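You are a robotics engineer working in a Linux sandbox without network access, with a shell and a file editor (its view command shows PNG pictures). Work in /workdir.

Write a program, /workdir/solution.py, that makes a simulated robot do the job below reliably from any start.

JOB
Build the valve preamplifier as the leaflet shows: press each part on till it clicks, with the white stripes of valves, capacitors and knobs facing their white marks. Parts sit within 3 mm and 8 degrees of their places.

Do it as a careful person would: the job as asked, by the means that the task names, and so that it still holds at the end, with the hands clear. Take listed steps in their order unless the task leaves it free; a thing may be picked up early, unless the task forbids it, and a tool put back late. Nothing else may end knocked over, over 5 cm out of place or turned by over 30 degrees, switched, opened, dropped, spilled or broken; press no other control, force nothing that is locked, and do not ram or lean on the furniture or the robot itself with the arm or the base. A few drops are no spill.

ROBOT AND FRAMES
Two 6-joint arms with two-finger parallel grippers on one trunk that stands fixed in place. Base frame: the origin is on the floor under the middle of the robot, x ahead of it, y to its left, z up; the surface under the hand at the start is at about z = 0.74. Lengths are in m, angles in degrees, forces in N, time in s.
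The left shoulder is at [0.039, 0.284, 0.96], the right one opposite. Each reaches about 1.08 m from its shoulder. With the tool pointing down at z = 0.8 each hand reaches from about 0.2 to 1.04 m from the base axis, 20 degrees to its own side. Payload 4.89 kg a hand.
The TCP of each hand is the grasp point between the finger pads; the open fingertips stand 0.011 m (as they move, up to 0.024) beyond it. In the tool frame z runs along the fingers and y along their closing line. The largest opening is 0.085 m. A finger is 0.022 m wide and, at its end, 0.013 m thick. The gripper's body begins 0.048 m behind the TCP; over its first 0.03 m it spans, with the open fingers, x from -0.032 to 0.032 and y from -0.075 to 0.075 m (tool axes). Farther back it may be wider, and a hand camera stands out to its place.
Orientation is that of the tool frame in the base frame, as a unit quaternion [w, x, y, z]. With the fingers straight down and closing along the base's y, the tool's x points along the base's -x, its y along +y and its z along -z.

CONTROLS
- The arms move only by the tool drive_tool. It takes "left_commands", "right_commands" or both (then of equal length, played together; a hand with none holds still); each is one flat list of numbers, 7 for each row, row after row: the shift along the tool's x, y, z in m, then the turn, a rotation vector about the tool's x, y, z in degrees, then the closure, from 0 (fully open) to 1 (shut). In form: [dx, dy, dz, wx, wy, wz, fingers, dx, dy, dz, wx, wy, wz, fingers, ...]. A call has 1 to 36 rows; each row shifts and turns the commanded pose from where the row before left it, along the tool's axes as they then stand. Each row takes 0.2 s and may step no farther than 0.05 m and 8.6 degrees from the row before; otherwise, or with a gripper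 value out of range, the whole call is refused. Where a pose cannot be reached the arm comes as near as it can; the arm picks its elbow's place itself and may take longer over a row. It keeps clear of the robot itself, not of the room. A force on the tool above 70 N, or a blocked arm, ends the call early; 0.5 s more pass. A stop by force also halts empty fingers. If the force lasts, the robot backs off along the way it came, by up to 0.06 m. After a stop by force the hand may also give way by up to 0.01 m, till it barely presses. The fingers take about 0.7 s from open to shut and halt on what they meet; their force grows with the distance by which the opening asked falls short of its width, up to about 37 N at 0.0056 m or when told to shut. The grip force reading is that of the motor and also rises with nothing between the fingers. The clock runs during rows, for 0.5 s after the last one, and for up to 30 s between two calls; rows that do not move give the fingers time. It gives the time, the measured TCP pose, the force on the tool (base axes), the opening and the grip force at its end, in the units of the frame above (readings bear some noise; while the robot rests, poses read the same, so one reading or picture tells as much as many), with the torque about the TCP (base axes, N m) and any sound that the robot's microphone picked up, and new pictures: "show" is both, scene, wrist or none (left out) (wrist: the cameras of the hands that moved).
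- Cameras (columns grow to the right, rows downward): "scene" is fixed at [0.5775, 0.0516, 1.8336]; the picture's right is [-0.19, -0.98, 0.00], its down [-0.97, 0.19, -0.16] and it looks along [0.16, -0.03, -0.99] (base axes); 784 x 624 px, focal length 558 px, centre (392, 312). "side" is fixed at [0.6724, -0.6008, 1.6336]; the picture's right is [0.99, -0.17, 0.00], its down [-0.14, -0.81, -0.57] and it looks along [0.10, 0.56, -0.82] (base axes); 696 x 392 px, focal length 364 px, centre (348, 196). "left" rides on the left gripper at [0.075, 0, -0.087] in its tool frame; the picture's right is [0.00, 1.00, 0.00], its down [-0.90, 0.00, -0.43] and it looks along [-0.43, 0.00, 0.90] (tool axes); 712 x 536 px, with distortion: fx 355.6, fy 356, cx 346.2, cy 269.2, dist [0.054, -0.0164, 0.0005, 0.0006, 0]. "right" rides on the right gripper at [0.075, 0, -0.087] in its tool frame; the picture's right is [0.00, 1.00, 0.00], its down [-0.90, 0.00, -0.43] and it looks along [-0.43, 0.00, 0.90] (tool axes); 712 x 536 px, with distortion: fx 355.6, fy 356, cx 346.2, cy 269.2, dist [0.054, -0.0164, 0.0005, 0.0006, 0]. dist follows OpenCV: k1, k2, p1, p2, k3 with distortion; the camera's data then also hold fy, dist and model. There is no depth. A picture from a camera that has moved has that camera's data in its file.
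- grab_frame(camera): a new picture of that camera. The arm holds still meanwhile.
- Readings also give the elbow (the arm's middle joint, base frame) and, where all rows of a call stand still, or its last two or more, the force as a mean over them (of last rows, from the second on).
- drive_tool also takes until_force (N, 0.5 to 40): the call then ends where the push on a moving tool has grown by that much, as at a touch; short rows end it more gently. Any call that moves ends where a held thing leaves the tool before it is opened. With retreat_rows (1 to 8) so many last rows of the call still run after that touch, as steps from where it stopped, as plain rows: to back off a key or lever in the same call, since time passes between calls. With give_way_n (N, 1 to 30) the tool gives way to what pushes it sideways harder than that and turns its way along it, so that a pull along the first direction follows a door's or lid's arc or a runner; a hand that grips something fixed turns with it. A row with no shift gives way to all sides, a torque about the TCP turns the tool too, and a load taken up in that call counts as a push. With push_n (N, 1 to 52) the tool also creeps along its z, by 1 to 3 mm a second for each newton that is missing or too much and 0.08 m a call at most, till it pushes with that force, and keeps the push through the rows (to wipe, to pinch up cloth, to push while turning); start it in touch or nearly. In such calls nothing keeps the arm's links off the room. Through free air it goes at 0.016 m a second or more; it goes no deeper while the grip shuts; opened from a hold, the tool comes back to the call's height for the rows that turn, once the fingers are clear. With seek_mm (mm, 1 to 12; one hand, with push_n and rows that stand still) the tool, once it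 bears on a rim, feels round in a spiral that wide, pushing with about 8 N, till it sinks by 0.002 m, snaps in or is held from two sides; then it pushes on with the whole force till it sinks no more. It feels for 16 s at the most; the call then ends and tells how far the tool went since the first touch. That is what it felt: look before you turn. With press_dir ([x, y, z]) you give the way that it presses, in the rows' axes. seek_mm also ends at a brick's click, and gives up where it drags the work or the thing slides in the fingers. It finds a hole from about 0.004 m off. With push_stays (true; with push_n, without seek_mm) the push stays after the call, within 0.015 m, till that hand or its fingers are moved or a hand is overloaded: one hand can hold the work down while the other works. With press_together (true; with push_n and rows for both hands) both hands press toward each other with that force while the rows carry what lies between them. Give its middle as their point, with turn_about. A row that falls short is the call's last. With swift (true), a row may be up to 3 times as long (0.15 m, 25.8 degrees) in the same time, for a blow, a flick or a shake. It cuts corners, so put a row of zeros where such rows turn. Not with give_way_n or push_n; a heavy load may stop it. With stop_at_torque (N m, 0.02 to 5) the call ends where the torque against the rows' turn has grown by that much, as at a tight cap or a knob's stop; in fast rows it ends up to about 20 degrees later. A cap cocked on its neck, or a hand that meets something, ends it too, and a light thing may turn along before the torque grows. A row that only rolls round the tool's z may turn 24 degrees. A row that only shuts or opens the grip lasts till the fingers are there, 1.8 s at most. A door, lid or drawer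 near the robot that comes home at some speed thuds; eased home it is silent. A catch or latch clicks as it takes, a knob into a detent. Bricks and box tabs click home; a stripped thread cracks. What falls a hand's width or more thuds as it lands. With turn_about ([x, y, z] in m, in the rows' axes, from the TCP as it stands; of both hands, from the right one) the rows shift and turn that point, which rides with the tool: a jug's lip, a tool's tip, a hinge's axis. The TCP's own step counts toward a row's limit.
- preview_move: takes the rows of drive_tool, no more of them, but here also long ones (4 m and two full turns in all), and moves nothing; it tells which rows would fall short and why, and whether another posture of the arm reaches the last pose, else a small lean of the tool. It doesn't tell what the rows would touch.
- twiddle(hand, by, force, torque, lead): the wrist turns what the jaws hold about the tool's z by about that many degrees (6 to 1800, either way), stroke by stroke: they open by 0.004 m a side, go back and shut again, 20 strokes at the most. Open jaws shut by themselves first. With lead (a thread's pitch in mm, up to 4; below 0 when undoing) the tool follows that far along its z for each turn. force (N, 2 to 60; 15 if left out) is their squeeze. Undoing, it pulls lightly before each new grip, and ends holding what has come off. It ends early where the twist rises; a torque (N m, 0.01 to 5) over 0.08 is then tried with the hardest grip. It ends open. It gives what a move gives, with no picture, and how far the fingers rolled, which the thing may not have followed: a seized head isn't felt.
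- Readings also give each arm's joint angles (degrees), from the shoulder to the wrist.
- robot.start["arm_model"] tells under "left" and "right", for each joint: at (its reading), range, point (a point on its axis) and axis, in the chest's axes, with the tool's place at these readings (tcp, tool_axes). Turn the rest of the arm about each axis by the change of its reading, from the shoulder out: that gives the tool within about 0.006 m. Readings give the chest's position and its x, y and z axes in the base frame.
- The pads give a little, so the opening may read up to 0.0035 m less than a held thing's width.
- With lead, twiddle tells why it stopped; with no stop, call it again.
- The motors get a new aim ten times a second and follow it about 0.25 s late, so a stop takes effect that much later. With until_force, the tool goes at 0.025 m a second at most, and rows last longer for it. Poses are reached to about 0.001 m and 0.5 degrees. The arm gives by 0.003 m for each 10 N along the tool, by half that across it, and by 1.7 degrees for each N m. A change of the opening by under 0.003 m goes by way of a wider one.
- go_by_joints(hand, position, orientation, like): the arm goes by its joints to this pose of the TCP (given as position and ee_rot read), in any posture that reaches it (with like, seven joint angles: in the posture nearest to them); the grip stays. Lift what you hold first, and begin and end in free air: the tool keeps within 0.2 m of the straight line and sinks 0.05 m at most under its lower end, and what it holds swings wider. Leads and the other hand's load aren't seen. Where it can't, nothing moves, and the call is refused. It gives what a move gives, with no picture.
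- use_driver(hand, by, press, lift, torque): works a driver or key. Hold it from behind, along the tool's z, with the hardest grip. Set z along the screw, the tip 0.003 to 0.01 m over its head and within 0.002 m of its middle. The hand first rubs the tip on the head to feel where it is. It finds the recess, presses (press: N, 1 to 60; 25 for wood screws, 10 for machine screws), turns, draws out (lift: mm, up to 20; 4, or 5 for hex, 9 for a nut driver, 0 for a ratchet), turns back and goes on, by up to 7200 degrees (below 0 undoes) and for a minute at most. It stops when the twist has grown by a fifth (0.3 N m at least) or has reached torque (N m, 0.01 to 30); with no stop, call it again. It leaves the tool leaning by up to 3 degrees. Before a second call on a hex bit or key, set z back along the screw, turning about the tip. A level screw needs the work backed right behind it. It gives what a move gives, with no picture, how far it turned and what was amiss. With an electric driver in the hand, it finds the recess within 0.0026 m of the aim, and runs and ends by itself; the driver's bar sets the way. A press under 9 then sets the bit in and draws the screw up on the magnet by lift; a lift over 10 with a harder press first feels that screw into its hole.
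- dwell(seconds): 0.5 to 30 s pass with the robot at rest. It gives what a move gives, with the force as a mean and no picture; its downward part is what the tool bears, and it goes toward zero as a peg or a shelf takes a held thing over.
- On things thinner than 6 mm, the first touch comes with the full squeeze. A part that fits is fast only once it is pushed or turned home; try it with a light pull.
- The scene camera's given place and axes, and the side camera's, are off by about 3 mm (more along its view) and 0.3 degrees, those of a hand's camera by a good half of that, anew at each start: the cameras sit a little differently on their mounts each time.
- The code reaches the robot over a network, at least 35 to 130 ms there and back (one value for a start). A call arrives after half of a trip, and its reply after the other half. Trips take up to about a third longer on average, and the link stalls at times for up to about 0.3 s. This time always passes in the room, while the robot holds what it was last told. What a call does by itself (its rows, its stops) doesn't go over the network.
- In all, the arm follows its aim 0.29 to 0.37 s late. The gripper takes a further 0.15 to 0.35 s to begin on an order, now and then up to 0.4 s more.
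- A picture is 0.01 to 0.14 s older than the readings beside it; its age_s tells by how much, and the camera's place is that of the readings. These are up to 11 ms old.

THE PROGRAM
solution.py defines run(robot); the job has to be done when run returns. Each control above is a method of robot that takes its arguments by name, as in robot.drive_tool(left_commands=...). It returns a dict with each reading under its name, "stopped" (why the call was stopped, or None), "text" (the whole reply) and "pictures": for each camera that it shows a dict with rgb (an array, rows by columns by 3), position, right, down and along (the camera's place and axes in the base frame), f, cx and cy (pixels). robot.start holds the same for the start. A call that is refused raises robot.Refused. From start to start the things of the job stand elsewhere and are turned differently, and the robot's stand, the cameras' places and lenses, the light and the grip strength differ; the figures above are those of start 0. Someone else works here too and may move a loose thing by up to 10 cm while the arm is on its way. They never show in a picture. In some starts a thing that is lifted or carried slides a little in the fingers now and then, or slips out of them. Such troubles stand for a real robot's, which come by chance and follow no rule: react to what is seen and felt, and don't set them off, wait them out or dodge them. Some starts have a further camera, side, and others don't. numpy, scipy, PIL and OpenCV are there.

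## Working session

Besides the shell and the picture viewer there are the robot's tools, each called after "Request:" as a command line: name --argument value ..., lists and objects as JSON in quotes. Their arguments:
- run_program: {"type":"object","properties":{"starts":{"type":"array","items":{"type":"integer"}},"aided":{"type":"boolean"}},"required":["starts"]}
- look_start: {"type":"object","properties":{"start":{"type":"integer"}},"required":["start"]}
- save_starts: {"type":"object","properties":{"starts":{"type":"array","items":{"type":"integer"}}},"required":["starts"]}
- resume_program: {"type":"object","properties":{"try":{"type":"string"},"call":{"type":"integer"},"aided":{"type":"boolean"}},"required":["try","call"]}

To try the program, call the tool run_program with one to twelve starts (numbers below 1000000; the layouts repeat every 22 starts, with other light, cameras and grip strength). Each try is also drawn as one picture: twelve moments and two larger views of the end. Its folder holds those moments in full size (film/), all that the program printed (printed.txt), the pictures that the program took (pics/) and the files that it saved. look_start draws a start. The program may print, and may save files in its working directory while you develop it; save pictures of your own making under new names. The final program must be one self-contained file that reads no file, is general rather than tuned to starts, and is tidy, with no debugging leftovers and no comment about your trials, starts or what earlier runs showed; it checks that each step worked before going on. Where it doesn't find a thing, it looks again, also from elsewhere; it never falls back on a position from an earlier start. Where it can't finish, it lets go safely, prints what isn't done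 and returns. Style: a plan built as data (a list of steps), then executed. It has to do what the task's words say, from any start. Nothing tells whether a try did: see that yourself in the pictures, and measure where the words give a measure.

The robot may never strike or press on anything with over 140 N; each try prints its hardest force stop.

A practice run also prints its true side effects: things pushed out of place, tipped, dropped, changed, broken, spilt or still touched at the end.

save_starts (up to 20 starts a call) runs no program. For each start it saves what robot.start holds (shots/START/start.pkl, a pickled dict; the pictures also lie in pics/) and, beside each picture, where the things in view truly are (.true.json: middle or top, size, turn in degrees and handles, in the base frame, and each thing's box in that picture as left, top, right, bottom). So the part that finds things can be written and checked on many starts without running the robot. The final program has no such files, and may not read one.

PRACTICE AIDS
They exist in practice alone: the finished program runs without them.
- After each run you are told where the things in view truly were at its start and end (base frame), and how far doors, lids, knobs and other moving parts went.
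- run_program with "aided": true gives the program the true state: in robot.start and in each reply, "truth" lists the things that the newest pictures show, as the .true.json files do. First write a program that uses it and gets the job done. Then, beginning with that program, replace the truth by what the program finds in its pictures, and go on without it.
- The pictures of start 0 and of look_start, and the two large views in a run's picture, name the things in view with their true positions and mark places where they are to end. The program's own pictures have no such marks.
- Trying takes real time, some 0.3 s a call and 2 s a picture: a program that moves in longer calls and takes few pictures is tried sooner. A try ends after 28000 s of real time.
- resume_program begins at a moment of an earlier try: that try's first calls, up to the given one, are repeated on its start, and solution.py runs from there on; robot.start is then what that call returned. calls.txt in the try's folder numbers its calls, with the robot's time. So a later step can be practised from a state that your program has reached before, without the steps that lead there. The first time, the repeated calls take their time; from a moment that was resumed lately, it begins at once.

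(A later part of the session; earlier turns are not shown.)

```bash
cd /workdir; cat src/s6_planner.py
```

```text
# ------------------------------------------------------------------ choosing grips and routes

HOVER = 0.10          # the hand comes down on a place from this high, and leaves it so
SLACK = 0.009         # the fingers open by this much more than a part is wide
REGRIP = 3.0          # the cost of setting a part down on the way
NUDGE = 3.0           # the cost of pushing it along the table
AWKWARD = 5.0         # the least cost of a grip that only serves to lay a part down elsewhere


@dataclass(frozen=True)
class Grip:
    tool: np.ndarray       # the tool's pose in the part's frame
    width: float           # between the pads when they hold the part
    opening: float         # between the pads as they come and go
    is_awkward: bool = False


@dataclass(frozen=True)
class Leg:
    """One carry: from where a part is to its seat, or to a resting place on the way there."""
    part: Thing
    hand: str
    grip: Grip
    goal: np.ndarray
    is_last: bool
    cost: float


@dataclass(frozen=True)
class Nudge:
    """A push with the shut fingers, which slides or rolls a part to where it can be gripped."""
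    part: Thing
    hand: str
    tool: np.ndarray       # where the hand comes down
    way: np.ndarray        # by how much the part is to move


def side_grips(kind):
    """Grips across a part, with the pads flat on its sides, and their costs. Those from below mirror those from above."""
    azimuths = range(0, 360, 15 if kind.is_round else 90)
    for (height, depth, cost), azimuth, tilt in itertools.product(kind.grips, azimuths, range(-165, 181, 15)):
        width, rotation = 2 * kind.half[azimuth % 180 == 0], turn(Z, azimuth) @ DOWNWARD @ turn(Y, tilt)
        height = kind.height - height if abs(tilt) > 90 else height
        tool = pose_at(height * Z + (depth - fingertip(width)) * rotation[:, 2], rotation)
        yield Grip(tool, width, width + SLACK), cost + 0.5 * (min(abs(tilt), 180 - abs(tilt)) / 45.0) ** 2


def skewed_grips(kind, half):
    """Shallow grips across a part that lies with its x down: near an end, or askew, so that it turns as the fingers close."""
    heights, width = (0.005, kind.height / 2, kind.height - 0.005), 2 * half[1]
    depths = (0.006, 0.002) if kind.is_round else (0.016 - half[0], 0.010 - half[0])
    for height, depth, lean, flip, skew in itertools.product(
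            heights, depths, np.arange(-50.0, 51.0, 10.0), (1, -1), np.arange(-36.0, 37.0, 12.0)):
        along = turn(Y, lean) @ X
        rotation = turn(X, skew) @ np.stack([cross(flip * Y, along), flip * Y, along], axis=1)
        span = width / np.cos(np.radians(skew)) + 0.022 * abs(np.tan(np.radians(skew)))
        middle = height * Z + min(depth, 0.0) * X
        tool = pose_at(middle + (max(depth, 0.0) - fingertip(width)) * rotation[:, 2], rotation)
        if height == heights[1] or not skew:
            yield Grip(tool, width, span + SLACK), (depth == depths[1]) + 0.5 * (height != heights[1]) + (skew / 24.0) ** 2


def end_grips(kind, half):
    """Grips on both ends of a part that lies with its x down, above its pins or on their tips."""
    rim = 0.0063 if kind is CAPACITOR else half[0] - 0.010
    holds = [(kind.height, -rim, aside, 6.0 + 100.0 * abs(aside)) for aside in (-0.009, 0.0, 0.009)]
    holds += [(kind.height + kind.pins, depth, aside, cost + 200.0 * abs(aside)) for depth, cost in ((0.008, 1.0), (0.004, 2.0))
              for aside in (-0.003, 0.0, 0.003) if kind is CAPACITOR]
    for (span, depth, aside, cost), lean, flip, skew in itertools.product(
            holds, np.arange(-55.0, 56.0, 5.0), (1, -1), np.arange(-24.0, 25.0, 8.0)):
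        rotation = turn(X, skew) @ np.stack([cross(flip * Z, radial(lean)), flip * Z, radial(lean)], axis=1)
        tool = pose_at((kind.height - span / 2) * Z + rotation @ [aside, 0.0, depth - fingertip(span)], rotation)
        yield Grip(tool, span, span + SLACK + 0.00025 * abs(skew)), cost + (skew / 16.0) ** 2


def awkward_grips(kind):
    """The grips that only serve to move a lying part, for each side on which it may lie."""
    for spin, half in ((0.0, kind.half), (90.0, kind.half[::-1]))[:1 if kind.is_round else 2]:
        for grip, cost in itertools.chain(skewed_grips(kind, half), () if kind is VALVE else end_grips(kind, half)):
            if grip.opening < FULL_OPENING:
                yield replace(grip, tool=spun(np.eye(4), spin) @ grip.tool), AWKWARD + cost


@lru_cache(maxsize=None)
def grips_of(kind):
    """All grips that leave the part clear of the gripper's links, as arrays: tool poses, widths and openings, costs."""
    body, grips = Solid(np.eye(4), kind.half, 0.0, kind.height, kind.is_round), []
    for grip, cost in itertools.chain(side_grips(kind), awkward_grips(kind)):
        centres, radii = hand_balls(round(grip.width, 3), round(fingertip(grip.width), 4))
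        behind = centres[:, 2] < fingertip(grip.width) - 0.040
        if np.min(body.distance(apply(grip.tool, centres[behind])) - radii[behind]) > 0.0005:
            grips.append((grip.tool, (grip.width, grip.opening), cost))
    return tuple(np.array(column) for column in zip(*grips))


def access_costs(hand, tools, width, opening, solids, own):
    """What it costs to come down to each tool pose with open fingers; infinite where the hand cannot."""
    costs = np.full(len(tools), np.inf)
    lifts = np.array([0.0, HOVER, 0.02, 0.05])
    alive = np.nonzero(tools[:, 2, 2] < -0.15)[0]
    for lift in lifts[:2]:
        alive = alive[within_limits(inverse_kinematics(hand, shifted(tools[alive], lift * Z)))]
    costs[alive] = 0.0
    for lift in lifts:
        if not len(alive):
            break
        poses = shifted(tools[alive], lift * Z)
        joints = inverse_kinematics(hand, poses)
        centres, radii = robot_balls(hand, poses, joints, opening, fingertip(width))
        is_pad = radii == 0.0
        gaps = np.minimum(clearance(centres[:, is_pad], radii[is_pad], solids, 0.008),
                          clearance(centres[:, ~is_pad], radii[~is_pad], solids + own_body(hand), 0.011) - 0.003)
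        cost = 3.0 * (1.0 - gaps / 0.008) ** 2 + 0.04 * np.maximum(30.0 - joints[:, 2], 0.0) + 0.002 * np.abs(joints[:, 5])
        cost[(gaps < 0.0015) | (clearance(centres, radii, own, 0.001) < 0.001)] = np.inf
        costs[alive] = np.maximum(costs[alive], cost)
        alive = alive[np.isfinite(cost)]
    return costs


def is_accessible(hand, tool, grip, solids):
    return np.isfinite(access_costs(hand, tool[None], grip.width, grip.opening, solids, [])[0])


def grip_costs(kind, poses, solids, wanted):
    """The cost of each wanted grip, with each hand, on a part at each of these poses, which differ only in yaw."""
    grips, gaps, _ = grips_of(kind)
    costs = np.full((len(poses), len(SIDES), len(grips)), np.inf)
    own = Thing(kind, poses[0]).solids() if len(poses) == 1 or (kind.is_round and abs(poses[0][2, 2]) > 0.98) else ()
    for gap in np.unique(gaps[wanted], axis=0):
        chosen = wanted & np.all(gaps == gap, axis=1)
        tools = (np.array(poses)[:, None] @ grips[chosen]).reshape(-1, 4, 4)
        keys = np.round(tools[:, :3].reshape(-1, 12), 4) @ np.sqrt(np.arange(2.0, 14.0)) ** np.pi
        _, firsts, copies = np.unique(keys, return_index=True, return_inverse=True)
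        for index, hand in enumerate(SIDES):
            costs[:, index, chosen] = access_costs(hand, tools[firsts], *gap, solids, own)[copies].reshape(len(poses), -1)
    return costs.reshape(len(poses), -1)


def level_spin(part):
    """The spin that suits the way in which grips are laid out: a lying part's x (or a box's y) down, an upturned one's x ahead."""
    if abs(part.pose[2, 2]) > 0.98:
        return bearing(part.pose[0, :3]) if part.kind.is_round and not part.is_upright else 0.0
    return bearing(-part.pose[2, :3]) if part.kind.is_round else 180.0 * (part.pose[2, :2].sum() > 0.0)


def pick_costs(part, solids):
    """The cost of each grip, with each hand, on a part where it is. Awkward grips count only if no other is cheap."""
    (grips, _, own_costs), pose = grips_of(part.kind), spun(part.pose, level_spin(part))
    tools, tip = (pose @ grips)[:, :3], [0.0, 0.0, 0.02, 1.0]
    doubts = sum(3.0 * (length((tools - snag[:3]) @ tip) < 0.006) * (np.abs(tools[:, :, 1] @ snag[:3, 1]) > 0.94)
                 for snag in part.snags)
    for limit in (AWKWARD, np.inf):
        costs = grip_costs(part.kind, [pose], solids, own_costs < limit)[0] + np.tile(own_costs + doubts, len(SIDES))
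        if costs.min() < AWKWARD or not part.is_lying:
            break
    return costs


def free_spots(bench, solids, count=8):
    """Roomy places on the bare table, well apart and away from its edge."""
    is_bare = cv2.erode(bench.ground.is_bare.astype(np.uint8), np.ones((7, 7))) > 0
    grid = bench.ground.cells[is_bare][::2]
    grid = grid[(grid[:, 0] < 0.95) & (np.abs(grid[:, 1]) < 0.57)]
    room = np.min([solid.distance(grid + 0.01 * Z) for solid in solids], axis=0)
    inset = -bench.table.distance(grid)
    merit = np.minimum(room, 0.085) + 0.7 * np.minimum(inset, 0.14) - 0.25 * grid[:, 0] - 0.04 * np.abs(grid[:, 1])
    merit[(inset < 0.07) | (room < 0.045)] = -np.inf
    spots = []
    while len(spots) < count and np.isfinite(merit.max()):
        spots.append(grid[merit.argmax()])
        merit[length(grid - spots[-1]) < 0.11] = -np.inf
    return spots


def resting_places(bench, part, solids):
    """Groups of poses in which a part can be set down; those of a group differ only in yaw."""
    kind, yaws = part.kind, turn(Z, np.arange(0.0, 360.0, 15.0))
    spots = free_spots(bench, solids)
    if kind is CAPACITOR:
        feet = [hole for hole, (_, _, radius) in zip(holes_of(bench.board), BOARD_HOLES)
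                if radius < kind.half[0] - 0.001 and all(solid.distance(hole + 0.026 * Z) > 0.02 for solid in solids)]
    else:
        feet = [spot + kind.pins * Z for spot in spots]
    groups = [pose_at(foot, yaws) for foot in feet]
    if not part.is_upright:
        side = int(not kind.is_round and abs(part.pose[2, 1]) > 0.7)
        lying = yaws @ turn(Y, 90.0) @ turn(Z, -90.0 * side)
        groups += [pose_at(spot + kind.half[side] * Z - lying[:, :, 2] * kind.height / 2, lying) for spot in spots]
    if part.pose[2, 2] < -0.98:
        groups += [pose_at(spot + kind.height * Z, yaws @ DOWNWARD) for spot in spots[:4]]
    return groups


def plan_leg(bench, part, step, bound=np.inf, is_early=False):
    """The first carry of the cheapest route to the step's seat; None if there is none under the bound.

    A part that is moved early only goes to a place where the finished build would leave it in reach.
    """
    kind, spin, solids = part.kind, level_spin(part), bench.solids(part)
    grips, gaps, own_costs = grips_of(kind)
    start = pick_costs(part, solids)
    if start.min() >= bound:
        return None
    is_exact = own_costs < AWKWARD
    is_wanted = is_exact | np.isin(np.arange(len(grips)), np.argsort(start)[:4] % len(grips))
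    own_costs = np.tile(own_costs, len(SIDES))
    seats = spun(bench.seat(step), [spin] if kind.is_marked else np.arange(0.0, 360.0, 15.0 if kind.is_round else 180.0))
    seat_costs = grip_costs(kind, seats, solids, is_exact)
    finish = seat_costs.min(axis=0)
    direct = finish if (part.knows_face or not kind.is_marked) and not is_early else np.full(len(start), np.inf)
    via, places, rests = np.full(len(start), np.inf), np.zeros((0, 4, 4)), np.zeros((0, len(start)))
    ideal = start.min() + REGRIP + np.min(own_costs + finish)
    if is_early:
        solids = solids + part.solids() + solids_of(Thing(later.kind, bench.seat(later)) for later in PLAN)
    for group in resting_places(bench, part, solids) if ideal < min(bound, np.min(start + direct)) else ():
        places = np.concatenate([places, group])
        rests = np.vstack([rests, grip_costs(kind, group, solids, is_exact if group[0, 2, 2] > 0.9 else is_wanted)])
        extra = REGRIP + 2.0 * (places[:, 2, 2] < 0.9)
        if kind.is_marked and not part.knows_face:
            extra = extra + 0.7 * (1.0 + places[:, 0, 0])
        for _ in range(4):
            totals = rests + (extra + np.min(rests + own_costs + np.minimum(finish, via), axis=1))[:, None]
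            via = totals.min(axis=0)
        if np.min(start + via) < ideal + 1.5 + 0.01 * len(places):
            break
    costs = start + np.minimum(direct, via)
    best = np.argmin(costs)
    if costs[best] >= bound:
        return None
    hand, index = divmod(best, len(grips))
    is_last = direct[best] <= via[best]
    goal = seats[seat_costs[:, best].argmin()] if is_last else places[totals[:, best].argmin()]
    grip = Grip(spun(np.eye(4), spin) @ grips[index], *gaps[index], not is_exact[index])
    return Leg(part, list(SIDES)[hand], grip, spun(goal, -spin), is_last, costs[best])


def best_leg(bench, parts, step):
    best = None
    for part in sorted(parts, key=lambda part: (not part.is_upright, part.setbacks)):
        leg = plan_leg(bench, part, step, best.cost + 2.0 * (best.part.setbacks - part.setbacks) if best else np.inf)
        best = leg or best
    return best


def early_leg(bench, part):
    return plan_leg(bench, part, bench.open_steps(part.kind)[0], is_early=True)


PUSH_TURNS = np.array([turn(Z, yaw) @ turn(Y, tilt) @ turn(Z, roll) @ DOWNWARD for yaw in range(0, 360, 15)
                       for tilt in (8, 18, 28, 38, 50) for roll in range(0, 360, 30)])
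RUN_UP = 0.005        # the gap between the fingers and a part before they push it
MOST_NUDGES = 4


def push_starts(part, skin, heading, height):
    """Poses of the shut hand just behind a part, with its tip so high, in which the fingers do not overhang the part."""
    turns = PUSH_TURNS[PUSH_TURNS[:, :, 2] @ heading > -0.25]
    centres, radii = hand_balls(0.0, round(fingertip(0.0), 4))
    points, along = centres[radii == 0.0] @ np.swapaxes(turns, 1, 2), turns[:, :, 2]
    rises = height - points[..., 2].min(axis=1)
    places = part.centre + along * ((rises - height - 0.007) / along[:, 2])[:, None]
    places[:, 2] = skin[:, 2].min() + rises
    points = points + places[:, None]
    lead = np.where(points[..., 2] < skin[:, 2].max() + 0.003, points @ heading, -np.inf).max(axis=1)
    return pose_at(places + ((skin @ heading).min() - RUN_UP - lead)[:, None] * heading, turns)


def plan_nudge(bench, part):
    """The push after which a part is cheapest to grip; None if none is worth its cost."""
    solids, skin = bench.solids(part), np.vstack([solid.skin(0.008) for solid in part.solids()])
    bound = pick_costs(part, solids).min() - NUDGE
    if bound < AWKWARD or part.nudges >= MOST_NUDGES:
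        return None
    lengthwise = part.pose[:3, 2] if part.is_lying else part.pose[:3, 0]
    headings = radial(bearing(lengthwise) + np.arange(0.0, 360.0, 30.0 if part.kind.is_round and not part.is_lying else 90.0))
    least_gap, best = min(min(solid.distance(skin).min() for solid in solids) - 0.001, 0.002), None
    for heading in headings:
        tools = np.concatenate([push_starts(part, skin, heading, height) for height in (0.007, 0.012, 0.016)])
        costs = np.array([access_costs(hand, tools, 0.0, 0.0, solids, part.solids()) for hand in SIDES])
        costs += 40.0 * (tools[:, 2, 3] + fingertip(0.0) * tools[:, 2, 2] - skin[:, 2].min())
        for distance in np.arange(0.015, 0.125, 0.015):
            moved = Thing(part.kind, shifted(part.pose, distance * heading))
            if (min(solid.distance(skin + distance * heading).min() for solid in solids) < least_gap
                    or bench.table.distance(moved.centre) > max(bench.table.distance(part.centre), -0.06)
                    or any(slab.is_under(part.centre) != slab.is_under(moved.centre) for slab in bench.slabs())):
                break
            for row, hand in zip(costs, SIDES):
                alive = np.isfinite(row)
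                ends = shifted(tools[alive], (distance + RUN_UP) * heading)
                row[alive] += 0.2 * access_costs(hand, ends, 0.0, 0.0, solids, [])
            if not np.isfinite(costs.min()):
                break
            cost = costs.min() + pick_costs(moved, solids).min() + 15.0 * distance
            if cost < bound:
                hand, index = np.unravel_index(costs.argmin(), costs.shape)
                bound, best = cost, Nudge(part, list(SIDES)[hand], tools[index], distance * heading)
    return best


def soon_shut_in(bench):
    """The loose parts near the chassis that are awkward to grip, or will be much harder to grip when their turn comes."""
    solids = bench.solids(*bench.loose)
    for part in bench.loose:
        if bench.chassis.solids()[0].distance(part.centre) < 0.16:
            last = max(index for index, step in enumerate(PLAN) if step.kind is part.kind)
            built = solids_of(Thing(step.kind, bench.seat(step)) for step in PLAN[:last] if step not in bench.done)
            later = pick_costs(part, solids + built).min()
            if later > 3.5 and later > min(pick_costs(part, solids).min() + 1.5, AWKWARD):
                yield part


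def in_the_way_of(bench, part):
    """The loose parts round one that cannot be gripped because of them, the most hindering first."""
    others = [other for other in bench.loose if other is not part and length(other.centre - part.centre) < 0.28]
    if not np.isfinite(pick_costs(part, bench.solids(part, *others)).min()):
        return []
    return sorted(others, key=lambda other: (pick_costs(part, bench.solids(part, other)).min(),
                                             length(other.centre - part.centre)))


def worthwhile_moves(bench, parts, step):
    """The moves that would further a step, the most urgent first; None stands for one that cannot be made."""
    leg = best_leg(bench, parts, step)
    if leg is None:
        yield from (early_leg(bench, other) for part in parts for other in in_the_way_of(bench, part))
        yield from (plan_nudge(bench, part) for part in parts)
    elif leg.is_last:
        for other in soon_shut_in(bench):
            if other is not leg.part:
                yield plan_nudge(bench, other) or early_leg(bench, other)
    elif leg.grip.is_awkward:
        yield plan_nudge(bench, leg.part)
    yield leg


def choose_move(bench, parts, step):
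    """The next carry or nudge for a step: of one of these parts, or first of one that is in the way or would be shut in."""
    move = next(filter(None, worthwhile_moves(bench, parts, step)), None)
    if move is None:
        for part in parts:
            part.forget()
        raise Setback(f'no grip brings a {step.kind.name} to its seat')
    return move


# ------------------------------------------------------------------ choosing where to look from

LOOK_TURNS = np.array([turn(Z, yaw) @ DOWNWARD @ turn(Y, tilt) @ turn(X, lean) for yaw in range(0, 360, 20)
                       for tilt in range(-75, 31, 15) for lean in (-25, 0, 25)])
LOW_AIR = Solid(pose_at([1.0, 0.0, TABLE]), (0.45, 1.0), 0.0, 0.07)      # where an unknown thing might stand


def look_poses(hand, target, distances, solids):
    """Tool poses from which the hand's camera looks at a point: poses, joint angles and the camera's places."""
    tools = np.concatenate([pose_at(target - LOOK_TURNS @ (CAMERA_SEAT + distance * CAMERA_AXIS), LOOK_TURNS)
                            for distance in distances])
    joints = inverse_kinematics(hand, tools)
    usable = within_limits(joints) & (joints[:, 2] > 20.0) & (tools[:, 2, :3] @ CAMERA_AXIS < -0.45)
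    if usable.any():
        balls = robot_balls(hand, tools[usable], joints[usable], FULL_OPENING)
        usable[usable] = clearance(*balls, [*solids, *own_body(hand), LOW_AIR]) > 0.02
    tools = tools[usable]
    return tools, joints[usable], tools[:, :3, 3] + tools[:, :3, :3] @ CAMERA_SEAT


def open_questions(part):
    """Points of a part, with their normals, whose sight would tell what is still unknown about it."""
    kind, points, normals = part.kind, [], []
    if not part.knows_top and kind not in (VALVE, SHIELD):
        points += [kind.height * Z, 0.0 * Z] * 6
        normals += [Z, -Z] * 6
    if not part.knows_face and kind.is_marked:
        if kind in KNOBS or (kind is CAPACITOR and part.is_upright):
            sides, height = [Z], kind.height
        else:
            sides, height = unseen_sides(part), 0.011 if kind is VALVE else 0.03
        points += [height * Z + side * [*kind.half, 0.0] for side in sides]
        normals += list(sides)
    points, normals = np.reshape(points, (-1, 3)), np.reshape(normals, (-1, 3))
    return apply(part.pose, points + 0.001 * normals), normals @ part.pose[:3, :3].T


def unseen_sides(part):
    """Directions round a part, in its frame, from which it has not yet been searched for its stripe."""
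    sides = RING[::2]
    if not part.blank_sides:
        return sides
    return sides[(sides @ part.pose[:3, :3].T @ np.transpose(part.blank_sides)).max(axis=1) < np.cos(np.radians(4.0))]


def plan_look(bench, part, postures):
    """The hand and tool pose that best show a part and what is unknown about it; None if none would help."""
    solids = bench.solids(part)
    near = [solid for solid in solids if solid.distance(part.centre) < 0.12]
    points, normals = open_questions(part)
    skin = part.solids()[0].skin(0.03)
    best = None
    for hand, (posture, is_active) in postures.items():
        tools, joints, eyes = look_poses(hand, part.centre, (0.17, 0.21, 0.25), solids + part.solids())
        ways = unit(eyes[:, None] - points)
        telling = ramp(np.sum(ways * normals, axis=-1), 0.3, 0.6)
        effort = (np.abs(joints - posture).max(axis=1) / 150.0 + 0.6 * (not is_active)
                  + 10.0 * length(eyes - part.centre) + 1.5 * (1.0 - unit(eyes - part.centre)[:, 2]))
        for eye in part.looks:
            effort += 5.0 * ramp(-angle_between(eyes - part.centre, eye - part.centre), -35.0, -10.0)
        gains = 10.0 * telling.sum(axis=1) / max(telling.shape[1], 1)
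        for index in np.argsort(effort - gains)[:120]:
            if best and gains[index] - effort[index] < best[0]:
                break
            hidden = np.zeros(len(points) + len(skin), bool)
            for solid in near:
                hidden |= solid.hides(eyes[index], np.vstack([points, skin + 0.002 * Z]))
            gain = 10.0 * (telling[index] @ ~hidden[:len(points)]) / max(len(points), 1)
            merit = gain - effort[index] - 6.0 * hidden[len(points):].mean()
            if (gain > 0.5 or part.seen_from > CLOSE or not part.knows_stance) and (best is None or merit > best[0]):
                best = merit, hand, tools[index], eyes[index]
    return best and best[1:]


# ------------------------------------------------------------------ paths through free air

def smoothstep(value):
    value = np.clip(value, 0.0, 1.0)
    return value * value * (3.0 - 2.0 * value)


def plan_path(hand, start, goal, width, solids, load=None):
    """Tool poses from one pose to another, by the joints, raised or drawn in where things are in the way."""
    first, last = inverse_kinematics(hand, start), inverse_kinematics(hand, goal)
    share, best, solids = np.linspace(0.0, 1.0, 61)[:, None], None, solids + own_body(hand)
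    for rise, draw in ((0, 0), (3, 0), (6, 0), (10, 0), (5, 15), (15, 0), (10, 30), (20, 20)):
        delay = 0.12 if rise else 0.0
        detour = np.array([0.0, -rise - 0.55 * draw, draw, -rise + 0.45 * draw, 0.0, 0.0])
        joints = (first + (last - first) * smoothstep((share - delay) / (1.0 - 2.0 * delay))
                  + detour * smoothstep(np.minimum(share, 1.0 - share) / 0.3))
        tools = forward_kinematics(hand, joints)[0]
        centres, radii = robot_balls(hand, tools, joints, width)
        if load is not None:
            centres = np.concatenate([centres, load @ np.swapaxes(tools[:, :3, :3], 1, 2) + tools[:, None, :3, 3]], axis=1)
            radii = np.concatenate([radii, np.zeros(len(load))])
        gaps = clearance(centres, radii, [*solids, LOW_AIR])
        shortfall = min(0.02, gaps[0] - 0.002, gaps[-1] - 0.002) - gaps.min()
        if best is None or shortfall < best[0]:
            best = shortfall, joints, clearance(centres, radii, solids)[1:].min() - min(gaps[0], 0.002)
        if shortfall <= 0.0:
            break
    if best[2] < 0.0:
        raise Setback('there is no free way for the arm')
    return best[1]
```

```bash
cd /workdir; cat src/s8_builder.py; cat dev/debug.py dev/lg.sh dev/rp.py
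```

```text
# ------------------------------------------------------------------ doing the job

ATTEMPTS, MOST_MOVES, MOST_LOOKS = 8, 16, 4
MOST_SLIDE = 0.025         # how much lower than it was gripped a part may come to hang
SWEEP = [(x, y) for row, y in enumerate(np.linspace(0.5, -0.6, 6)) for x in (0.70, 0.95)[::(-1) ** row]]


class Builder:
    """Carries out the plan."""

    def __init__(self, robot):
        self.robot, self.bench = robot, Bench()
        self.arms = {hand: Arm(robot, hand) for hand in SIDES}
        self.scene_mount, self.scene_axes = np.zeros(6), np.eye(3)
        self.jammed = []           # the steps whose part is stuck short of its seat

    def build(self, plan):
        if self.persist(self.prepare):
            for step in plan:
                if step.after in ('', *(done.name for done in self.bench.done)):
                    self.persist(self.fit, step)
        self.persist(self.park)
        left = [step.name for step in plan if step not in self.bench.done or step in self.jammed]
        print('Not done: ' + ', '.join(left) if left else 'The preamplifier is built.')

    def persist(self, task, *arguments):
        """Does a task; after a setback it frees the hands, takes stock and tries again. Tells whether it worked."""
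        for attempt in range(ATTEMPTS):
            try:
                if attempt:
                    self.survey()
                task(*arguments)
                return True
            except (Setback, Impasse, self.robot.Refused) as trouble:
                print(f'Setback: {trouble}')
                for arm in self.arms.values():
                    self.let_go(arm)
                if isinstance(trouble, Impasse):
                    break
        return False

    # -------------------------------------------------------------- moving about

    def park(self, but=None):
        for hand, arm in self.arms.items():
            if hand != but and not arm.is_parked:
                arm.travel(parking(hand), self.bench.solids())

    def go(self, hand, tool, opening=0.0):
        """Brings a hand to a pose, with the other one out of the way."""
        self.park(but=hand)
        arm = self.arms[hand]
        if not arm.leg:
            arm.opening = opening
        arm.travel(tool, self.bench.solids())
        return arm

    # -------------------------------------------------------------- looking

    def prepare(self):
        if not self.bench.chassis:
            self.survey()
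        for hand in ('right', 'left'):
            if self.arms[hand].mount is None:
                self.calibrate(hand)

    def survey(self):
        """Looks at the whole table from above, with the arms out of the way."""
        self.park()
        view = View(self.robot.grab_frame(camera='scene')['pictures']['scene'], self.scene_mount)
        self.scene_axes = view.pose[:3, :3]
        self.bench.find_furnishings(view)
        if not self.bench.chassis:
            raise Setback('the chassis is not in sight')
        self.bench.observe(view, is_thorough=True)

    def look_down_on(self, hand, target, distance, roll=0.0):
        """A steep view of a point, with the wrist rolled about so far."""
        tools, joints, eyes = look_poses(hand, target, (distance,), self.bench.solids())
        if not len(tools):
            raise Setback(f'the {hand} hand cannot get a view')
        costs = np.abs(joints[:, 5] - roll) + 2.0 * np.abs(angle_between(eyes - target, Z) - 20.0) + 0.3 * np.abs(joints[:, 4] - 90.0)
        return self.go(hand, tools[costs.argmin()], FULL_OPENING).look()

    def calibrate(self, hand):
        """Works out how a hand's camera sits on its mount, and where the chassis is, from three looks at it."""
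        bench, chassis = self.bench, self.bench.chassis
        views = [self.look_down_on(hand, chassis.pose[:3, 3] + DECK * Z, 0.22, roll * SIDES[hand]) for roll in (-110.0, 0.0, 110.0)]
        pose, mount = fit_chassis(views, chassis.pose, bench.solids(chassis), reach=0.016)
        if pose is None:
            bench.chassis = None
            raise Setback('the print on the chassis is not where it should be')
        self.arms[hand].mount = mount
        if chassis.seen_from > CLOSE:
            error = pose[:3, 3] - chassis.pose[:3, 3]
            self.scene_mount[:3] += error @ self.scene_axes
            for thing in (bench.board, bench.leaflet, *bench.loose):
                if thing and thing.seen_from > 0.5:
                    thing.pose = shifted(thing.pose, error)
        chassis.pose, chassis.seen_from = pose, 0.22
        for view in views:
            bench.observe(view)

    def locate_chassis(self, view, hand):
        """Brings the chassis's pose up to date, where a hand's view shows enough of its print."""
        chassis, solids = self.bench.chassis, self.bench.solids(self.bench.chassis)
        if landmarks_in_sight(view, chassis.pose, solids).sum() >= 15:
            pose = fit_chassis([view], chassis.pose, solids, self.arms[hand].mount, 0.004 if chassis.seen_from < CLOSE else 0.016)[0]
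            chassis.seen_from = np.inf if pose is None else 0.22
            if pose is None:
                raise Setback('the chassis is not where it was')
            chassis.pose = pose

    def inspect(self, part):
        """Looks at a part from close by till its place, its stance, its top and its stripe are known, or no look helps."""
        for _ in range(2 * MOST_LOOKS):
            if part not in self.bench.loose or len(part.looks) >= MOST_LOOKS or part.is_known:
                break
            look = plan_look(self.bench, part, {hand: (arm.joints, not arm.is_parked) for hand, arm in self.arms.items()})
            if not look:
                break
            hand, tool, eye = look
            part.looks.append(eye)
            self.bench.observe(self.go(hand, tool, FULL_OPENING).look())
        if part.blank_sides and not part.knows_face:
            part.pose = spun(part.pose, bearing(unseen_sides(part).sum(axis=0) + 0.01 * Y))

    def find(self, kind):
        """The loose parts of a kind, once every loose part has been inspected; searches the table where there is none."""
        for place in (None, *SWEEP, None):
            for _ in range(MOST_LOOKS):
                parts = list(self.bench.loose)
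                for part in sorted(parts, key=lambda part: -part.centre[1]):
                    self.inspect(part)
                if parts == self.bench.loose:
                    break
            if self.bench.loose_of(kind):
                return self.bench.loose_of(kind)
            if place:
                self.bench.observe(self.look_down_on(nearer_hand(place), np.array([*place, TABLE]), 0.30), is_thorough=True)
            else:
                self.survey()
        raise Impasse(f'no {kind.name} is to be found')

    # -------------------------------------------------------------- handling the parts

    def fit(self, step):
        """Brings a part to its seat, in as many carries as that takes."""
        if self.bench.chassis.seen_from > CLOSE:
            middle = self.bench.chassis.pose[:3, 3] + DECK * Z
            self.locate_chassis(self.look_down_on(nearer_hand(middle), middle, 0.22), nearer_hand(middle))
        for _ in range(MOST_MOVES):
            if step in self.bench.done:
                return
            if self.bench.board and np.isinf(self.bench.board.seen_from):
                self.survey()
            move = choose_move(self.bench, self.find(step.kind), step)
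            try:
                if isinstance(move, Nudge):
                    self.nudge(move)
                elif self.pick(move):
                    self.deliver(self.arms[move.hand], step)
            except Setback:
                move.part.setbacks += 1
                self.bench.upset.add(move.part.kind)
                raise
        raise Setback(f'{step.name} takes too many moves')

    def approach(self, part, hand, tool, opening):
        """Brings a hand over a tool pose that is meant for a part; tells whether the part is still where it was."""
        planned = part.pose
        self.bench.observe(self.go(hand, shifted(tool, HOVER * Z), opening).look())
        return part in self.bench.loose and np.all(np.array(difference(planned, part.pose)) < (0.006, 8.0))

    def nudge(self, nudge):
        """Pushes a part along with the shut fingers; where it ends is then found by looking."""
        arm, part, planned, heading = self.arms[nudge.hand], nudge.part, nudge.part.centre, unit(nudge.way)
        if self.approach(part, nudge.hand, nudge.tool, 0.0):
            part.nudges += 1
            tool = shifted(nudge.tool, (part.centre - planned) * [1.0, 1.0, 0.0])
            if arm.come_down(tool):
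                arm.feel_along(shifted(tool, nudge.way + RUN_UP * heading))
                part.pose = shifted(part.pose, max((arm.pose - tool)[:3, 3] @ heading - RUN_UP, 0.0) * heading)
                arm.glide(shifted(arm.pose, -RUN_UP * heading))
            part.forget()
            self.bench.upset.add(part.kind)
            arm.rise()

    def pick(self, leg):
        """Grips the leg's part and lifts it; tells False where the plan turns out to hold no longer."""
        bench, arm, part, grip = self.bench, self.arms[leg.hand], leg.part, leg.grip
        if (not self.approach(part, leg.hand, part.pose @ grip.tool, grip.opening) or (leg.is_last and not part.knows_face)
                or not is_accessible(leg.hand, part.pose @ grip.tool, grip, bench.solids(part))):
            return False
        arm.has_clicked, tool = False, part.pose @ grip.tool
        is_down = arm.come_down(tool)
        if is_down:
            arm.settle(tool)
            arm.set_opening(0.0)
        if not (is_down and arm.is_closed_on(grip)):
            arm.set_opening(max(grip.opening, arm.width + SLACK * is_down))
            part.forget()
            part.snags.append(tool)
            raise Setback(f'the fingers did not {"close on" if is_down else "get down to"} the {part.kind.name}')
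        arm.leg, arm.load = leg, pose_at(local(arm.pose, tool[:3, 3]) * [1.0, 0.0, 1.0]) @ inverse(grip.tool)
        bench.loose.remove(part)
        bench.held = part
        for step in bench.open_steps(part.kind):
            if length(bench.seat(step)[:3, 3] - part.pose[:3, 3]) < 0.02 and part.is_upright and not arm.draw_out(0.015):
                self.coax(arm, bench.seat(step))
                self.finish(arm, step)
                return False
        arm.rise()
        return True

    def deliver(self, arm, step):
        """Carries the held part to its leg's goal, which moves along with the chassis or the board under it."""
        bench, leg, kind = self.bench, arm.leg, arm.leg.part.kind
        self.carry(arm, leg.goal)
        view = arm.look()
        angle = turn_in_hand(view, kind, arm.pose @ arm.load) if leg.is_last and kind in KNOBS else 0.0
        view.screens += Thing(kind, arm.pose @ arm.load).solids()
        base = next((slab for slab in bench.slabs() if slab.is_under(leg.goal[:3, 3])), None)
        before = base and base.pose
        bench.observe(view)
        if leg.is_last:
            self.locate_chassis(view, arm.hand)
        elif base and np.isinf(base.seen_from):
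            raise Setback(f'the {base.kind.name} is not where it was')
        goal = base.pose @ inverse(before) @ leg.goal if base else leg.goal
        if abs(angle) > 4.0:
            arm.load = spun(arm.load, angle)
            if not is_accessible(arm.hand, goal @ inverse(arm.load), leg.grip, bench.solids()):
                raise Setback(f'the {kind.name} has turned in the fingers')
        if leg.is_last:
            self.press(arm, goal, step)
        elif self.put_down(arm, goal):
            self.leave(arm, goal)
        else:
            raise Setback(f'the {kind.name} does not come to rest')

    def carry(self, arm, goal):
        if arm.is_closed_on(arm.leg.grip):
            self.go(arm.hand, shifted(goal @ inverse(arm.load), HOVER * Z))
        if not arm.is_closed_on(arm.leg.grip):
            raise Setback(f'the {arm.leg.part.kind.name} has left the fingers')

    def lower(self, arm, goal, entry=0.011):
        """Brings the held part down on a place till it touches; tells how far above the place it then is."""
        tool = goal @ inverse(arm.load)
        if arm.come_down(shifted(tool, (entry + 0.003) * Z)):
            arm.settle(shifted(tool, (entry + 0.003) * Z))
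            arm.feel_along(shifted(tool, -0.012 * Z))
        return arm.pose[2, 3] - tool[2, 3]

    def put_down(self, arm, goal):
        """Lowers the held part on a resting place, feeling for a hole where there is one; tells whether it rests there."""
        height = self.lower(arm, goal)
        if arm.leg.part.kind.pins and goal[2, 2] > 0.98 and self.bench.board and self.bench.board.is_under(goal[:3, 3]):
            if 0.005 < height < 0.020:
                arm.push_home(8.0)
            return abs((arm.pose @ arm.load)[2, 3] - goal[2, 3]) < 0.007
        return -0.010 < height < MOST_SLIDE

    def press(self, arm, seat, step):
        """Presses the held part on till it clicks. Where it does not, it is drawn out and tried beside the seat, or turned."""
        arm.has_clicked, kind, leg = False, step.kind, arm.leg
        turned = [spun(seat, count * kind.play) for count in (1, -1, 2, -2) if kind.pins]
        beside = [shifted(seat, offset) for offset in 0.0025 * radial([0.0, 120.0, 240.0])]
        for aim in (seat, beside[0], *turned[:2], *beside[1:], *turned[2:]):
            if aim is not seat and not is_accessible(arm.hand, aim @ inverse(arm.load), leg.grip, self.bench.solids()):
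                continue
            height = self.lower(arm, aim, kind.entry)
            if height > kind.entry + MOST_SLIDE or not arm.is_closed_on(leg.grip):
                break
            if not arm.has_clicked and ((kind is SHIELD and height < 0.003) or arm.push_home(18.0)):
                self.coax(arm, seat)
            height = (arm.pose @ arm.load)[2, 3] - seat[2, 3]
            arm.load = inverse(arm.pose) @ shifted(arm.pose @ arm.load, max(-height, 0.0) * Z)
            if arm.has_clicked or not arm.draw_out(max(kind.entry - max(height, 0.0), 0.0) + 0.004):
                return self.finish(arm, step)
            if kind is SHIELD and height < 0.003:
                # A shield looks the same from both ends, but clicks only with its foot down.
                arm.load, leg.part.pose = flipped(SHIELD, arm.load), flipped(SHIELD, leg.part.pose)
                break
        self.bench.chassis.seen_from = np.inf
        raise Setback(f'{step.name} did not click')

    def coax(self, arm, seat):
        """Presses harder on a part that is halfway in, and gives it slack to right itself."""
        grip = arm.leg.grip
        for attempt in range(3):
            if arm.has_clicked or not arm.is_closed_on(grip) or (arm.pose @ arm.load)[2, 3] < seat[2, 3] - 0.005:
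                break
            if attempt:
< truncated lines 296-326 >
...ench.loose.append(part)
        self.release(arm)

    def release(self, arm):
        arm.set_opening(arm.leg.grip.opening)
        arm.leg = self.bench.held = None
        arm.rise()

    def let_go(self, arm):
        """Frees a hand after a setback: a part that it still holds goes back to where it came from."""
        if arm.pose[2, 3] < TABLE + 0.18:
            arm.rise()
        for _ in range(ATTEMPTS):
            if not arm.leg or arm.width < 0.01:
                break
            part = arm.leg.part
            try:
                self.go(arm.hand, shifted(part.pose @ inverse(arm.load), HOVER * Z))
            except Setback:
                continue
            self.put_down(arm, part.pose)
            self.leave(arm, part.pose)
            part.forget()
        if arm.leg and arm.width < 0.01:
            arm.leg = self.bench.held = None


def nearer_hand(place):
    return 'left' if place[1] > 0.0 else 'right'


def run(robot):
    Builder(robot).build(PLAN)
# ---- development logger (never part of the final program)
import pickle as _pk, time as _tm, traceback as _tb
_MOST=10; _LOG=[]; _T0=_tm.time(); _ST={'n':0,'clock':0,'truth':[],'b':None,'pic':None,'tsim':0.}
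_NM={'valve':'valve','shield':'valve shield','green transformer':'transformer','yellow transformer':'transformer','capacitor':'capacitor','black knob':'large knob','red knob':'small knob'}
def _r(a,k=1000,d=1): return (np.asarray(a)*k).round(d).tolist()
import builtins as _bi
_F=open('log.txt','w')
def print(*a):
    _bi.print(*a,file=_F,flush=True)
    if a and str(a[0]).startswith(('Not done','The pre','aborted','real','Traceback')): _bi.print(*a)
def _p(*a): print('%3d %5.0f'%(_ST['n'],_ST['clock']),*a)
def _snap(b):
    f=lambda t: t and dict(kind=t.kind.name,pose=t.pose.copy(),seen_from=t.seen_from,knows_top=t.knows_top,knows_face=t.knows_face,blank_sides=list(t.blank_sides),looks=list(t.looks),setbacks=t.setbacks,spread=t.spread,certainty=t.certainty)
    return dict(chassis=f(b.chassis),board=f(b.board),leaflet=f(b.leaflet),held=f(b.held),loose=[f(t) for t in b.loose],done=[s.name for s in b.done],table=b.table and b.table.pose,upset=[k.name for k in b.upset],clutter=[(c.pose,c.half) for c in b.clutter])
def _err(kind,pose):
    c=apply(pose,[0,0,(kind.height-kind.pins)/2]); T=[t for t in _ST['truth'] if t['name']==_NM[kind.name]]
    if not T: return ''
    t=min(T,key=lambda t:length(c-t['centre']))
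    if length(c-t['centre'])>.04: return 'notruth'
    return 'err%s yaw%.0f tilt%.0f/%.0f'%(_r(c-t['centre'],1000,0),wrapped(bearing(pose[:3,0])-t['yaw']-(90 if 'knob' in kind.name else -90)),angle_between(pose[:3,2],Z),t['tilt'])
class _Robot:
    def __init__(s,r): s.r=r; s.start=r.start; s.Refused=r.Refused
    def drive_tool(s,**k):
        t=_tm.time(); x=s.r.drive_tool(**k); _ST['tsim']+=_tm.time()-t; _ST['n']+=1; _ST['clock']=x['clock']; h='left' if 'left_commands' in k else 'right'
        if (x['stopped'] and 'changed by as much' not in x['stopped']) or x.get('heard') or 'push_n' in k:
            _p('   ',h[0],'push' if 'push_n' in k else '',(x['stopped'] or '').split(':',1)[-1].split(';')[0][:90].replace(' it sank and bears again, or is held from two sides','ok'),x.get('heard') or '','F',x[h+'_contact_force'],'w',x[h+'_width'],*[l.split(':')[1] for l in x['text'].split('\n') if 'since the first touch' in l])
        return x
    def grab_frame(s,camera):
        t=_tm.time(); x=s.r.grab_frame(camera=camera); _ST['tsim']+=_tm.time()-t; _ST['n']+=1; _ST['truth']=x.get('truth') or []
        B=_ST['b']; a=B.arms.get(camera)
        _LOG.append(dict(n=_ST['n'],camera=camera,meta={k:v for k,v in x['pictures'][camera].items() if k!='rgb'},truth=_ST['truth'],bench=_snap(B.bench),by=[f.name for f in _tb.extract_stack()[-4:-1]],
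            arm=a and dict(pose=a.pose,width=a.width,mount=a.mount,wood=a.wood,load=a.load if a.leg else None),scene_mount=B.scene_mount.copy()))
        return x
def _wrap(owner,name,before=None,after=None):
    f=owner[name] if isinstance(owner,dict) else getattr(owner,name)
    def g(*a,**k):
        c=before and before(*a,**k); out=f(*a,**k)
        if after: after(out,c,*a,**k)
        return out
    owner.__setitem__(name,g) if isinstance(owner,dict) else setattr(owner,name,g)
def _d(t): return '%s%s%s'%(t.kind.name,_r(t.centre,1,3),'' if t.is_upright else 'L')
def _obs(out,old,b,view,**k):
    ch=['-'+_d(t) for t in old if t not in b.loose]+['+'+_d(t) for t in b.loose if t not in old]
    if ch: _p('  seen',*(ch if len(ch)<8 else [len(ch),'missing',[k.name for k in KINDS if b.missing(k)>0]]))
_wrap(Bench,'observe',lambda b,*a,**k:list(b.loose),_obs)
_wrap(Builder,'calibrate',None,lambda o,c,B,h:_p('calib',h,_r(B.arms[h].mount),_r(B.bench.chassis.pose[:2,3],1,4),round(float(bearing(B.bench.chassis.pose[:3,0])),2)))
def _first(b,p,st):
    if not _ST.get('f'): _ST['f']=1; _p('prepared; unknown:',[(_d(t),t.knows_top,t.knows_face) for t in b.loose if not t.is_known])
_wrap(globals(),'choose_move',_first)
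_wrap(Arm,'draw_out',None,lambda o,c,a,h:_p('   draw out',round(h,4),o,a.force))
def _knob(B,a,st):
    if _KNOB and a.has_clicked and st.kind in KNOBS and st.name in ('knob BASS','knob GAIN'):
        seat=B.bench.seat(st); p0=a.pose
        for d in (0,12,0):
            a.glide(twisted(p0,np.r_[np.zeros(5),np.radians(d)],seat[:3,3]),**(dict(stop_at_torque=.3) if d else {})); v=a.look()
            _p('   knob test',d,a.stop[:60],'seen %.1f'%turn_in_hand(v,st.kind,seat),_err(st.kind,seat))
_KNOB=False
_wrap(Builder,'finish',_knob)
def _mv(l,c,b,p,s):
    if isinstance(l,Nudge): return _p(s.name+':',_d(l.part),l.hand,'NUDGE lean %.0f'%angle_between(l.tool[:3,2],-Z),'axis %.0f'%bearing(l.part.pose[:3,2]),'way',_r(l.way),'cost 0')
    _p(s.name+':',_d(l.part),l.hand,'tilt %.0f'%angle_between(l.grip.tool[:3,2],-Z),'h %.0f'%(1000*l.grip.tool[2,3]),'w %.0f'%(1000*l.grip.width),'seat' if l.is_last else 'to %s%s'%(_r(l.goal[:3,3],1,3),'' if l.goal[2,2]>.9 else 'L'),'cost %.1f'%l.cost)
_wrap(globals(),'choose_move',None,_mv)
def _nd(o,c,B,n):
    B.arms[n.hand].look(); _p('   nudged, expect',_d(n.part),'truth',[(t['centre'],t['yaw'],t['tilt']) for t in _ST['truth'] if t['name']==_NM[n.part.kind.name] and length(n.part.centre-t['centre'])<.2])
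_wrap(Builder,'nudge',None,_nd)
_FORCE=False; _wm=worthwhile_moves
def worthwhile_moves(bench,parts,step):
    for p in parts if _FORCE else ():
        if p.is_lying and p.nudges==0 and p.centre[0]<1.0:
            p.nudges+=1; r=np.random.default_rng(int(p.centre[0]*1e6)); sol=bench.solids(p); skin=np.vstack([s.skin(.008) for s in p.solids()])
            for h in radial(bearing(p.pose[:3,2])+r.permutation(4)*90.):
                d=r.choice([.03,.06]); tools=push_starts(p,skin,h,r.choice([.007,.012,.016]))
                if min(s.distance(skin+f*h).min() for s in sol for f in (d/2,d,d+.03))<.005 or bench.table.distance(p.centre+d*h)>-.1 and h[0]<0: continue
                c=np.array([access_costs(a,tools,0.,0.,sol,p.solids())+access_costs(a,shifted(tools,(d+.005)*h),0.,0.,sol,[]) for a in SIDES])
                if np.isfinite(c.min()):
                    a,i=np.unravel_index(c.argmin(),c.shape); yield Nudge(p,list(SIDES)[a],tools[i],d*h)
    yield from _wm(bench,parts,step)
def _loc(o,c,B,view,hand):
    p=B.bench.chassis.pose; a=B.arms[hand]
    if length(p[:2,3]-c[:2,3])>.0018: _p('   chassis',_r(p[:2,3]-c[:2,3]),'%.2f'%wrapped(bearing(p[:3,0])-bearing(c[:3,0])),'n',landmarks_in_sight(view,p,B.bench.solids(B.bench.chassis)).sum())
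_wrap(Builder,'locate_chassis',lambda B,*a:B.bench.chassis.pose,_loc)
_wrap(Builder,'lower',lambda B,a,*r:_err(a.leg.part.kind,a.pose@a.load),lambda o,c,B,a,*r:_p('   lowered %.1f'%(1000*o),c))
def _rel(B,a):
    if a.leg.part not in B.bench.loose: _p('   seated',_r((a.pose@a.load)[:3,3]-B.bench.seat(B.bench.done[-1])[:3,3]))
_wrap(Builder,'release',_rel)
_wrap(globals(),'turn_in_hand',None,lambda o,c,*a:abs(o)>3 and _p('   turned in hand %.1f'%o))
def _bd(o,c,b,v):
    if b.board and c<np.inf and b.board.seen_from==np.inf: _p('   board lost')
_wrap(Bench,'revisit_board',lambda b,v:b.board and b.board.seen_from,_bd)
class _Abort(Exception): pass
def _lg(B,a):
    if a.hand=='left':
        _ST['sb']=_ST.get('sb',0)+1; _p('   state',[(h[0],_r(x.pose[:3,3],1,3),_r(x.joints,1,0),x.width) for h,x in B.arms.items() if not x.is_parked])
        if _ST['sb']>_MOST: raise _Abort()
_wrap(Builder,'let_go',_lg)
def _sweep(B,h,t,d,*a):
    if d==.30:
        _ST['sw']=_ST.get('sw',0)+1
        if _ST['sw']>12: raise _Abort()
_wrap(Builder,'look_down_on',_sweep)
def run(robot):
    B=_ST['b']=Builder(_Robot(robot))
    try: B.build(PLAN[_FIRST:_LAST])
    except _Abort: print('aborted by the logger')
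    except Exception: print(_tb.format_exc()[-1500:])
    print('real %.0f in robot calls %.0f pictures %d'%(_tm.time()-_T0,_ST['tsim'],len(_LOG)))
    _pk.dump(_LOG,open('log.pkl','wb'))
#!/bin/bash
# anomalies of a try's log, with the leg that they belong to
f=/workdir/runs/$(printf %03d $1)_start$2/log.txt
echo "== $2"
awk '/ cost /{leg=$0; shown=0; next} /seated|push ok snap|calib|seen 1[34] missing|as was asked snap|^real|unknown: \[\]/{next} /lowered/{low=$0; next} /  state /{next} /   chassis/{next} {if(!shown&&leg)print leg; shown=1; if(low&&/push|Setback/)print low; low=""; print}' $f | sed 's/the fingers //; s/  */ /g' | cut -c1-${W:-150} | uniq | head -${3:-60}
"""replay helpers: entries of a run's log with their pictures"""
from lib import *
import cv2,time,os
from mont import mont
KIND={k.name:k for k in (*S.KINDS,S.CHASSIS,S.BOARD,S.LEAFLET)}
NM={'valve':'valve','shield':'valve shield','green transformer':'transformer','yellow transformer':'transformer','capacitor':'capacitor','black knob':'large knob','red knob':'small knob'}
def rundir(r): return glob.glob('/workdir/runs/%03d_start%d'%r if isinstance(r,tuple) else '/workdir/runs/%03d_*'%r)[0]
def load(r):
    d=rundir(r); L=pickle.load(open(d+'/log.pkl','rb'))
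    fs=[f for f in sorted(glob.glob(d+'/pics/*.png')) if not os.path.basename(f).startswith('000_')]
    js={}
    for f in fs: js.setdefault((f.split('_')[-1][:-4],tuple(json.load(open(f[:-4]+'.json'))['position'])),[]).append(f)
    for e in L:
        q=js.get((e['camera'],tuple(e['meta']['position']))); e['file']=q.pop(0) if q else None; e['run']=r
    return {e['n']:e for e in L}
def thing(d):
    if not d: return None
    t=S.Thing(KIND[d['kind']],d['pose'].copy())
    for k in ('seen_from','knows_top','knows_face','setbacks'): setattr(t,k,d[k])
    t.certainty=d.get('certainty',0.); t.spread=d.get('spread',t.spread); t.blank_sides=list(d['blank_sides']); t.looks=list(d['looks']); return t
def bench(e):
    d=e['bench']; b=S.Bench(); b.table=S.Solid(d['table'] if np.shape(d['table'])==(4,4) else S.pose_at([.925,0,.74]),S.TABLE_HALF,-.2,.2)
    b.ground=S.Ground(b.table); b.upset={KIND[k] for k in d.get('upset',())}
    b.clutter=[S.Solid(p,h[:2],-h[2],h[2]) for p,h in d.get('clutter',())]
    for k in ('chassis','board','leaflet','held'): setattr(b,k,thing(d[k]))
    b.loose=[thing(t) for t in d['loose']]; b.done=[s for n in d['done'] for s in S.PLAN if s.name==n]; return b
def view(e,L=None):
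    p=dict(e['meta'],rgb=cv2.imread(e['file'])[...,::-1]); a=e['arm']
    if not a: return S.View(p,e['scene_mount'])
    m=a['mount']
    if m is None: m=next((x['arm']['mount'] for x in (L or {}).values() if x['camera']==e['camera'] and x['arm']['mount'] is not None),np.zeros(6))
    w,sh=S.wood_colour(p['rgb']); v=S.View(p,m,w if sh>.1 or a['wood'] is None else a['wood']); v.screens=S.gripper_solids(a['pose'],a['width']); return v
def tthing(t,k):
    R=S.turn(S.Z,t['yaw']+(90 if 'knob' in k.name else -90))
    if t['tilt']>20: R=R@S.turn(S.Y,t['tilt'])@S.turn(S.Z,90)
    return S.Thing(k,S.pose_at(np.array(t['centre'])-R[:,2]*(k.height-k.pins)/2,R),.2,knows_top=True,knows_face=True)
def crop(v,c,half=.06,size=240,outlines=(),text=None):
    """enlarged crop round a world point, with outlines [(kind,pose,colour)]"""
    px=v.project(np.array(c)); h=half*v.scale(np.array(c)); k=size/(2*h)
    M=np.array([[k,0,size/2-k*px[0]],[0,k,size/2-k*px[1]]]); im=cv2.warpAffine(v.rgb[...,::-1].astype(np.uint8),M,(size,size),flags=cv2.INTER_CUBIC)
    for kind,pose,col in outlines:
        for p in S.Outline(v,kind,pose).pixels@M[:,:2].T+M[:,2]: cv2.circle(im,(int(round(p[0])),int(round(p[1]))),1 if size>300 else 0,col,-1)
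    if text: cv2.putText(im,text,(3,13),0,.42,(0,0,0),3); cv2.putText(im,text,(3,13),0,.42,(255,255,255),1)
    return im
def sheet(ims,cols,out='/workdir/v/o.png'):
    ims=ims+[np.zeros_like(ims[0])]*(-len(ims)%cols); cv2.imwrite(out,np.vstack([np.hstack(ims[i:i+cols]) for i in range(0,len(ims),cols)]))

def nearest_truth(e,k,c,r=.04):
    ts=[t for t in e['truth'] if t['name']==NM[k.name] and S.length(np.array(t['centre'])-c)<r]
    return min(ts,key=lambda t:S.length(np.array(t['centre'])-c)) if ts else None
def held_crop(e,L,size=300):
    k=KIND[e['bench']['held']['kind']]; P=e['arm']['pose']@e['arm']['load']
    return crop(view(e,L),S.apply(P,[0,0,k.height/2]),.04,size,[(k,P,(0,255,0))],str(e['n']))
def part_crops(L,ns,k,xy,size=250,half=.05):
    out=[]
    for n in ns:
        e=L[n]; b=bench(e); v=view(e,L); ps=[p for p in b.loose if p.kind is k and S.length(p.centre[:2]-xy)<.04]
        c=ps[0].centre if ps else np.array([*xy,.755])
        if not v.sees(c[None])[0] or S.length(c-v.eye)>.33: continue
        t=nearest_truth(e,k,c); ol=[]
        if ps:
            ol=[(k,ps[0].pose.copy(),(0,255,0))]; sh=b.revisit(v,ps[0]); p=ps[0]
            print(n,e['by'][1],'d %.2f'%S.length(c-v.eye),'top',p.knows_top,'face',p.knows_face,'axis',p.pose[:3,2].round(2),'err',t and (1000*(S.apply(p.pose,[0,0,(k.height-k.pins)/2])-t['centre'])).round().tolist(),t and (t['yaw'],t['tilt']))
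            if sh: ol.append((k,p.pose,(255,0,255)))
        out.append(crop(v,c,half,size,ol,str(n)))
    return out
def case(r,n,k,c=None,size=200,upset=False):
    """crop of a part before (green) and after (magenta) a revisit"""
    L=load(r); e=L[n]; b=bench(e); v=view(e,L); out=[]
    for p in b.loose_of(k):
        if S.length(p.centre-v.eye)>.3 or S.Outline(v,k,p.pose,b.solids(p,b.board)).share<.55 or (c is not None and S.length(p.centre[:2]-c)>.04): continue
        if upset: b.upset.add(k)
        t=nearest_truth(e,k,p.centre); old=p.pose.copy(); p.certainty=0.; c0=p.centre; sol=b.solids(p,b.board); sh=b.revisit(v,p)
        sc=S.settle(v,k,sh.pose,sol)[0] if sh else 0
        st=S.settle(v,k,S.search(v,k,tthing(t,k).pose,.003,sol)[1],sol)[0] if t else 0
        print(r,n,k.name,'before',t and (1000*(c0-t['centre'])).round().tolist(),'after',t and sh and (1000*(sh.centre-t['centre'])).round().tolist(),'score %.2f true %.2f'%(sc,st),'blend',t and (1000*(p.centre-t['centre'])).round().tolist())
        out.append(crop(v,c0,.055,size,[(k,old,(0,255,0))]+([(k,sh.pose,(255,0,255))] if sh else []),'%d/%d'%(r[1],n)))
    return out
```

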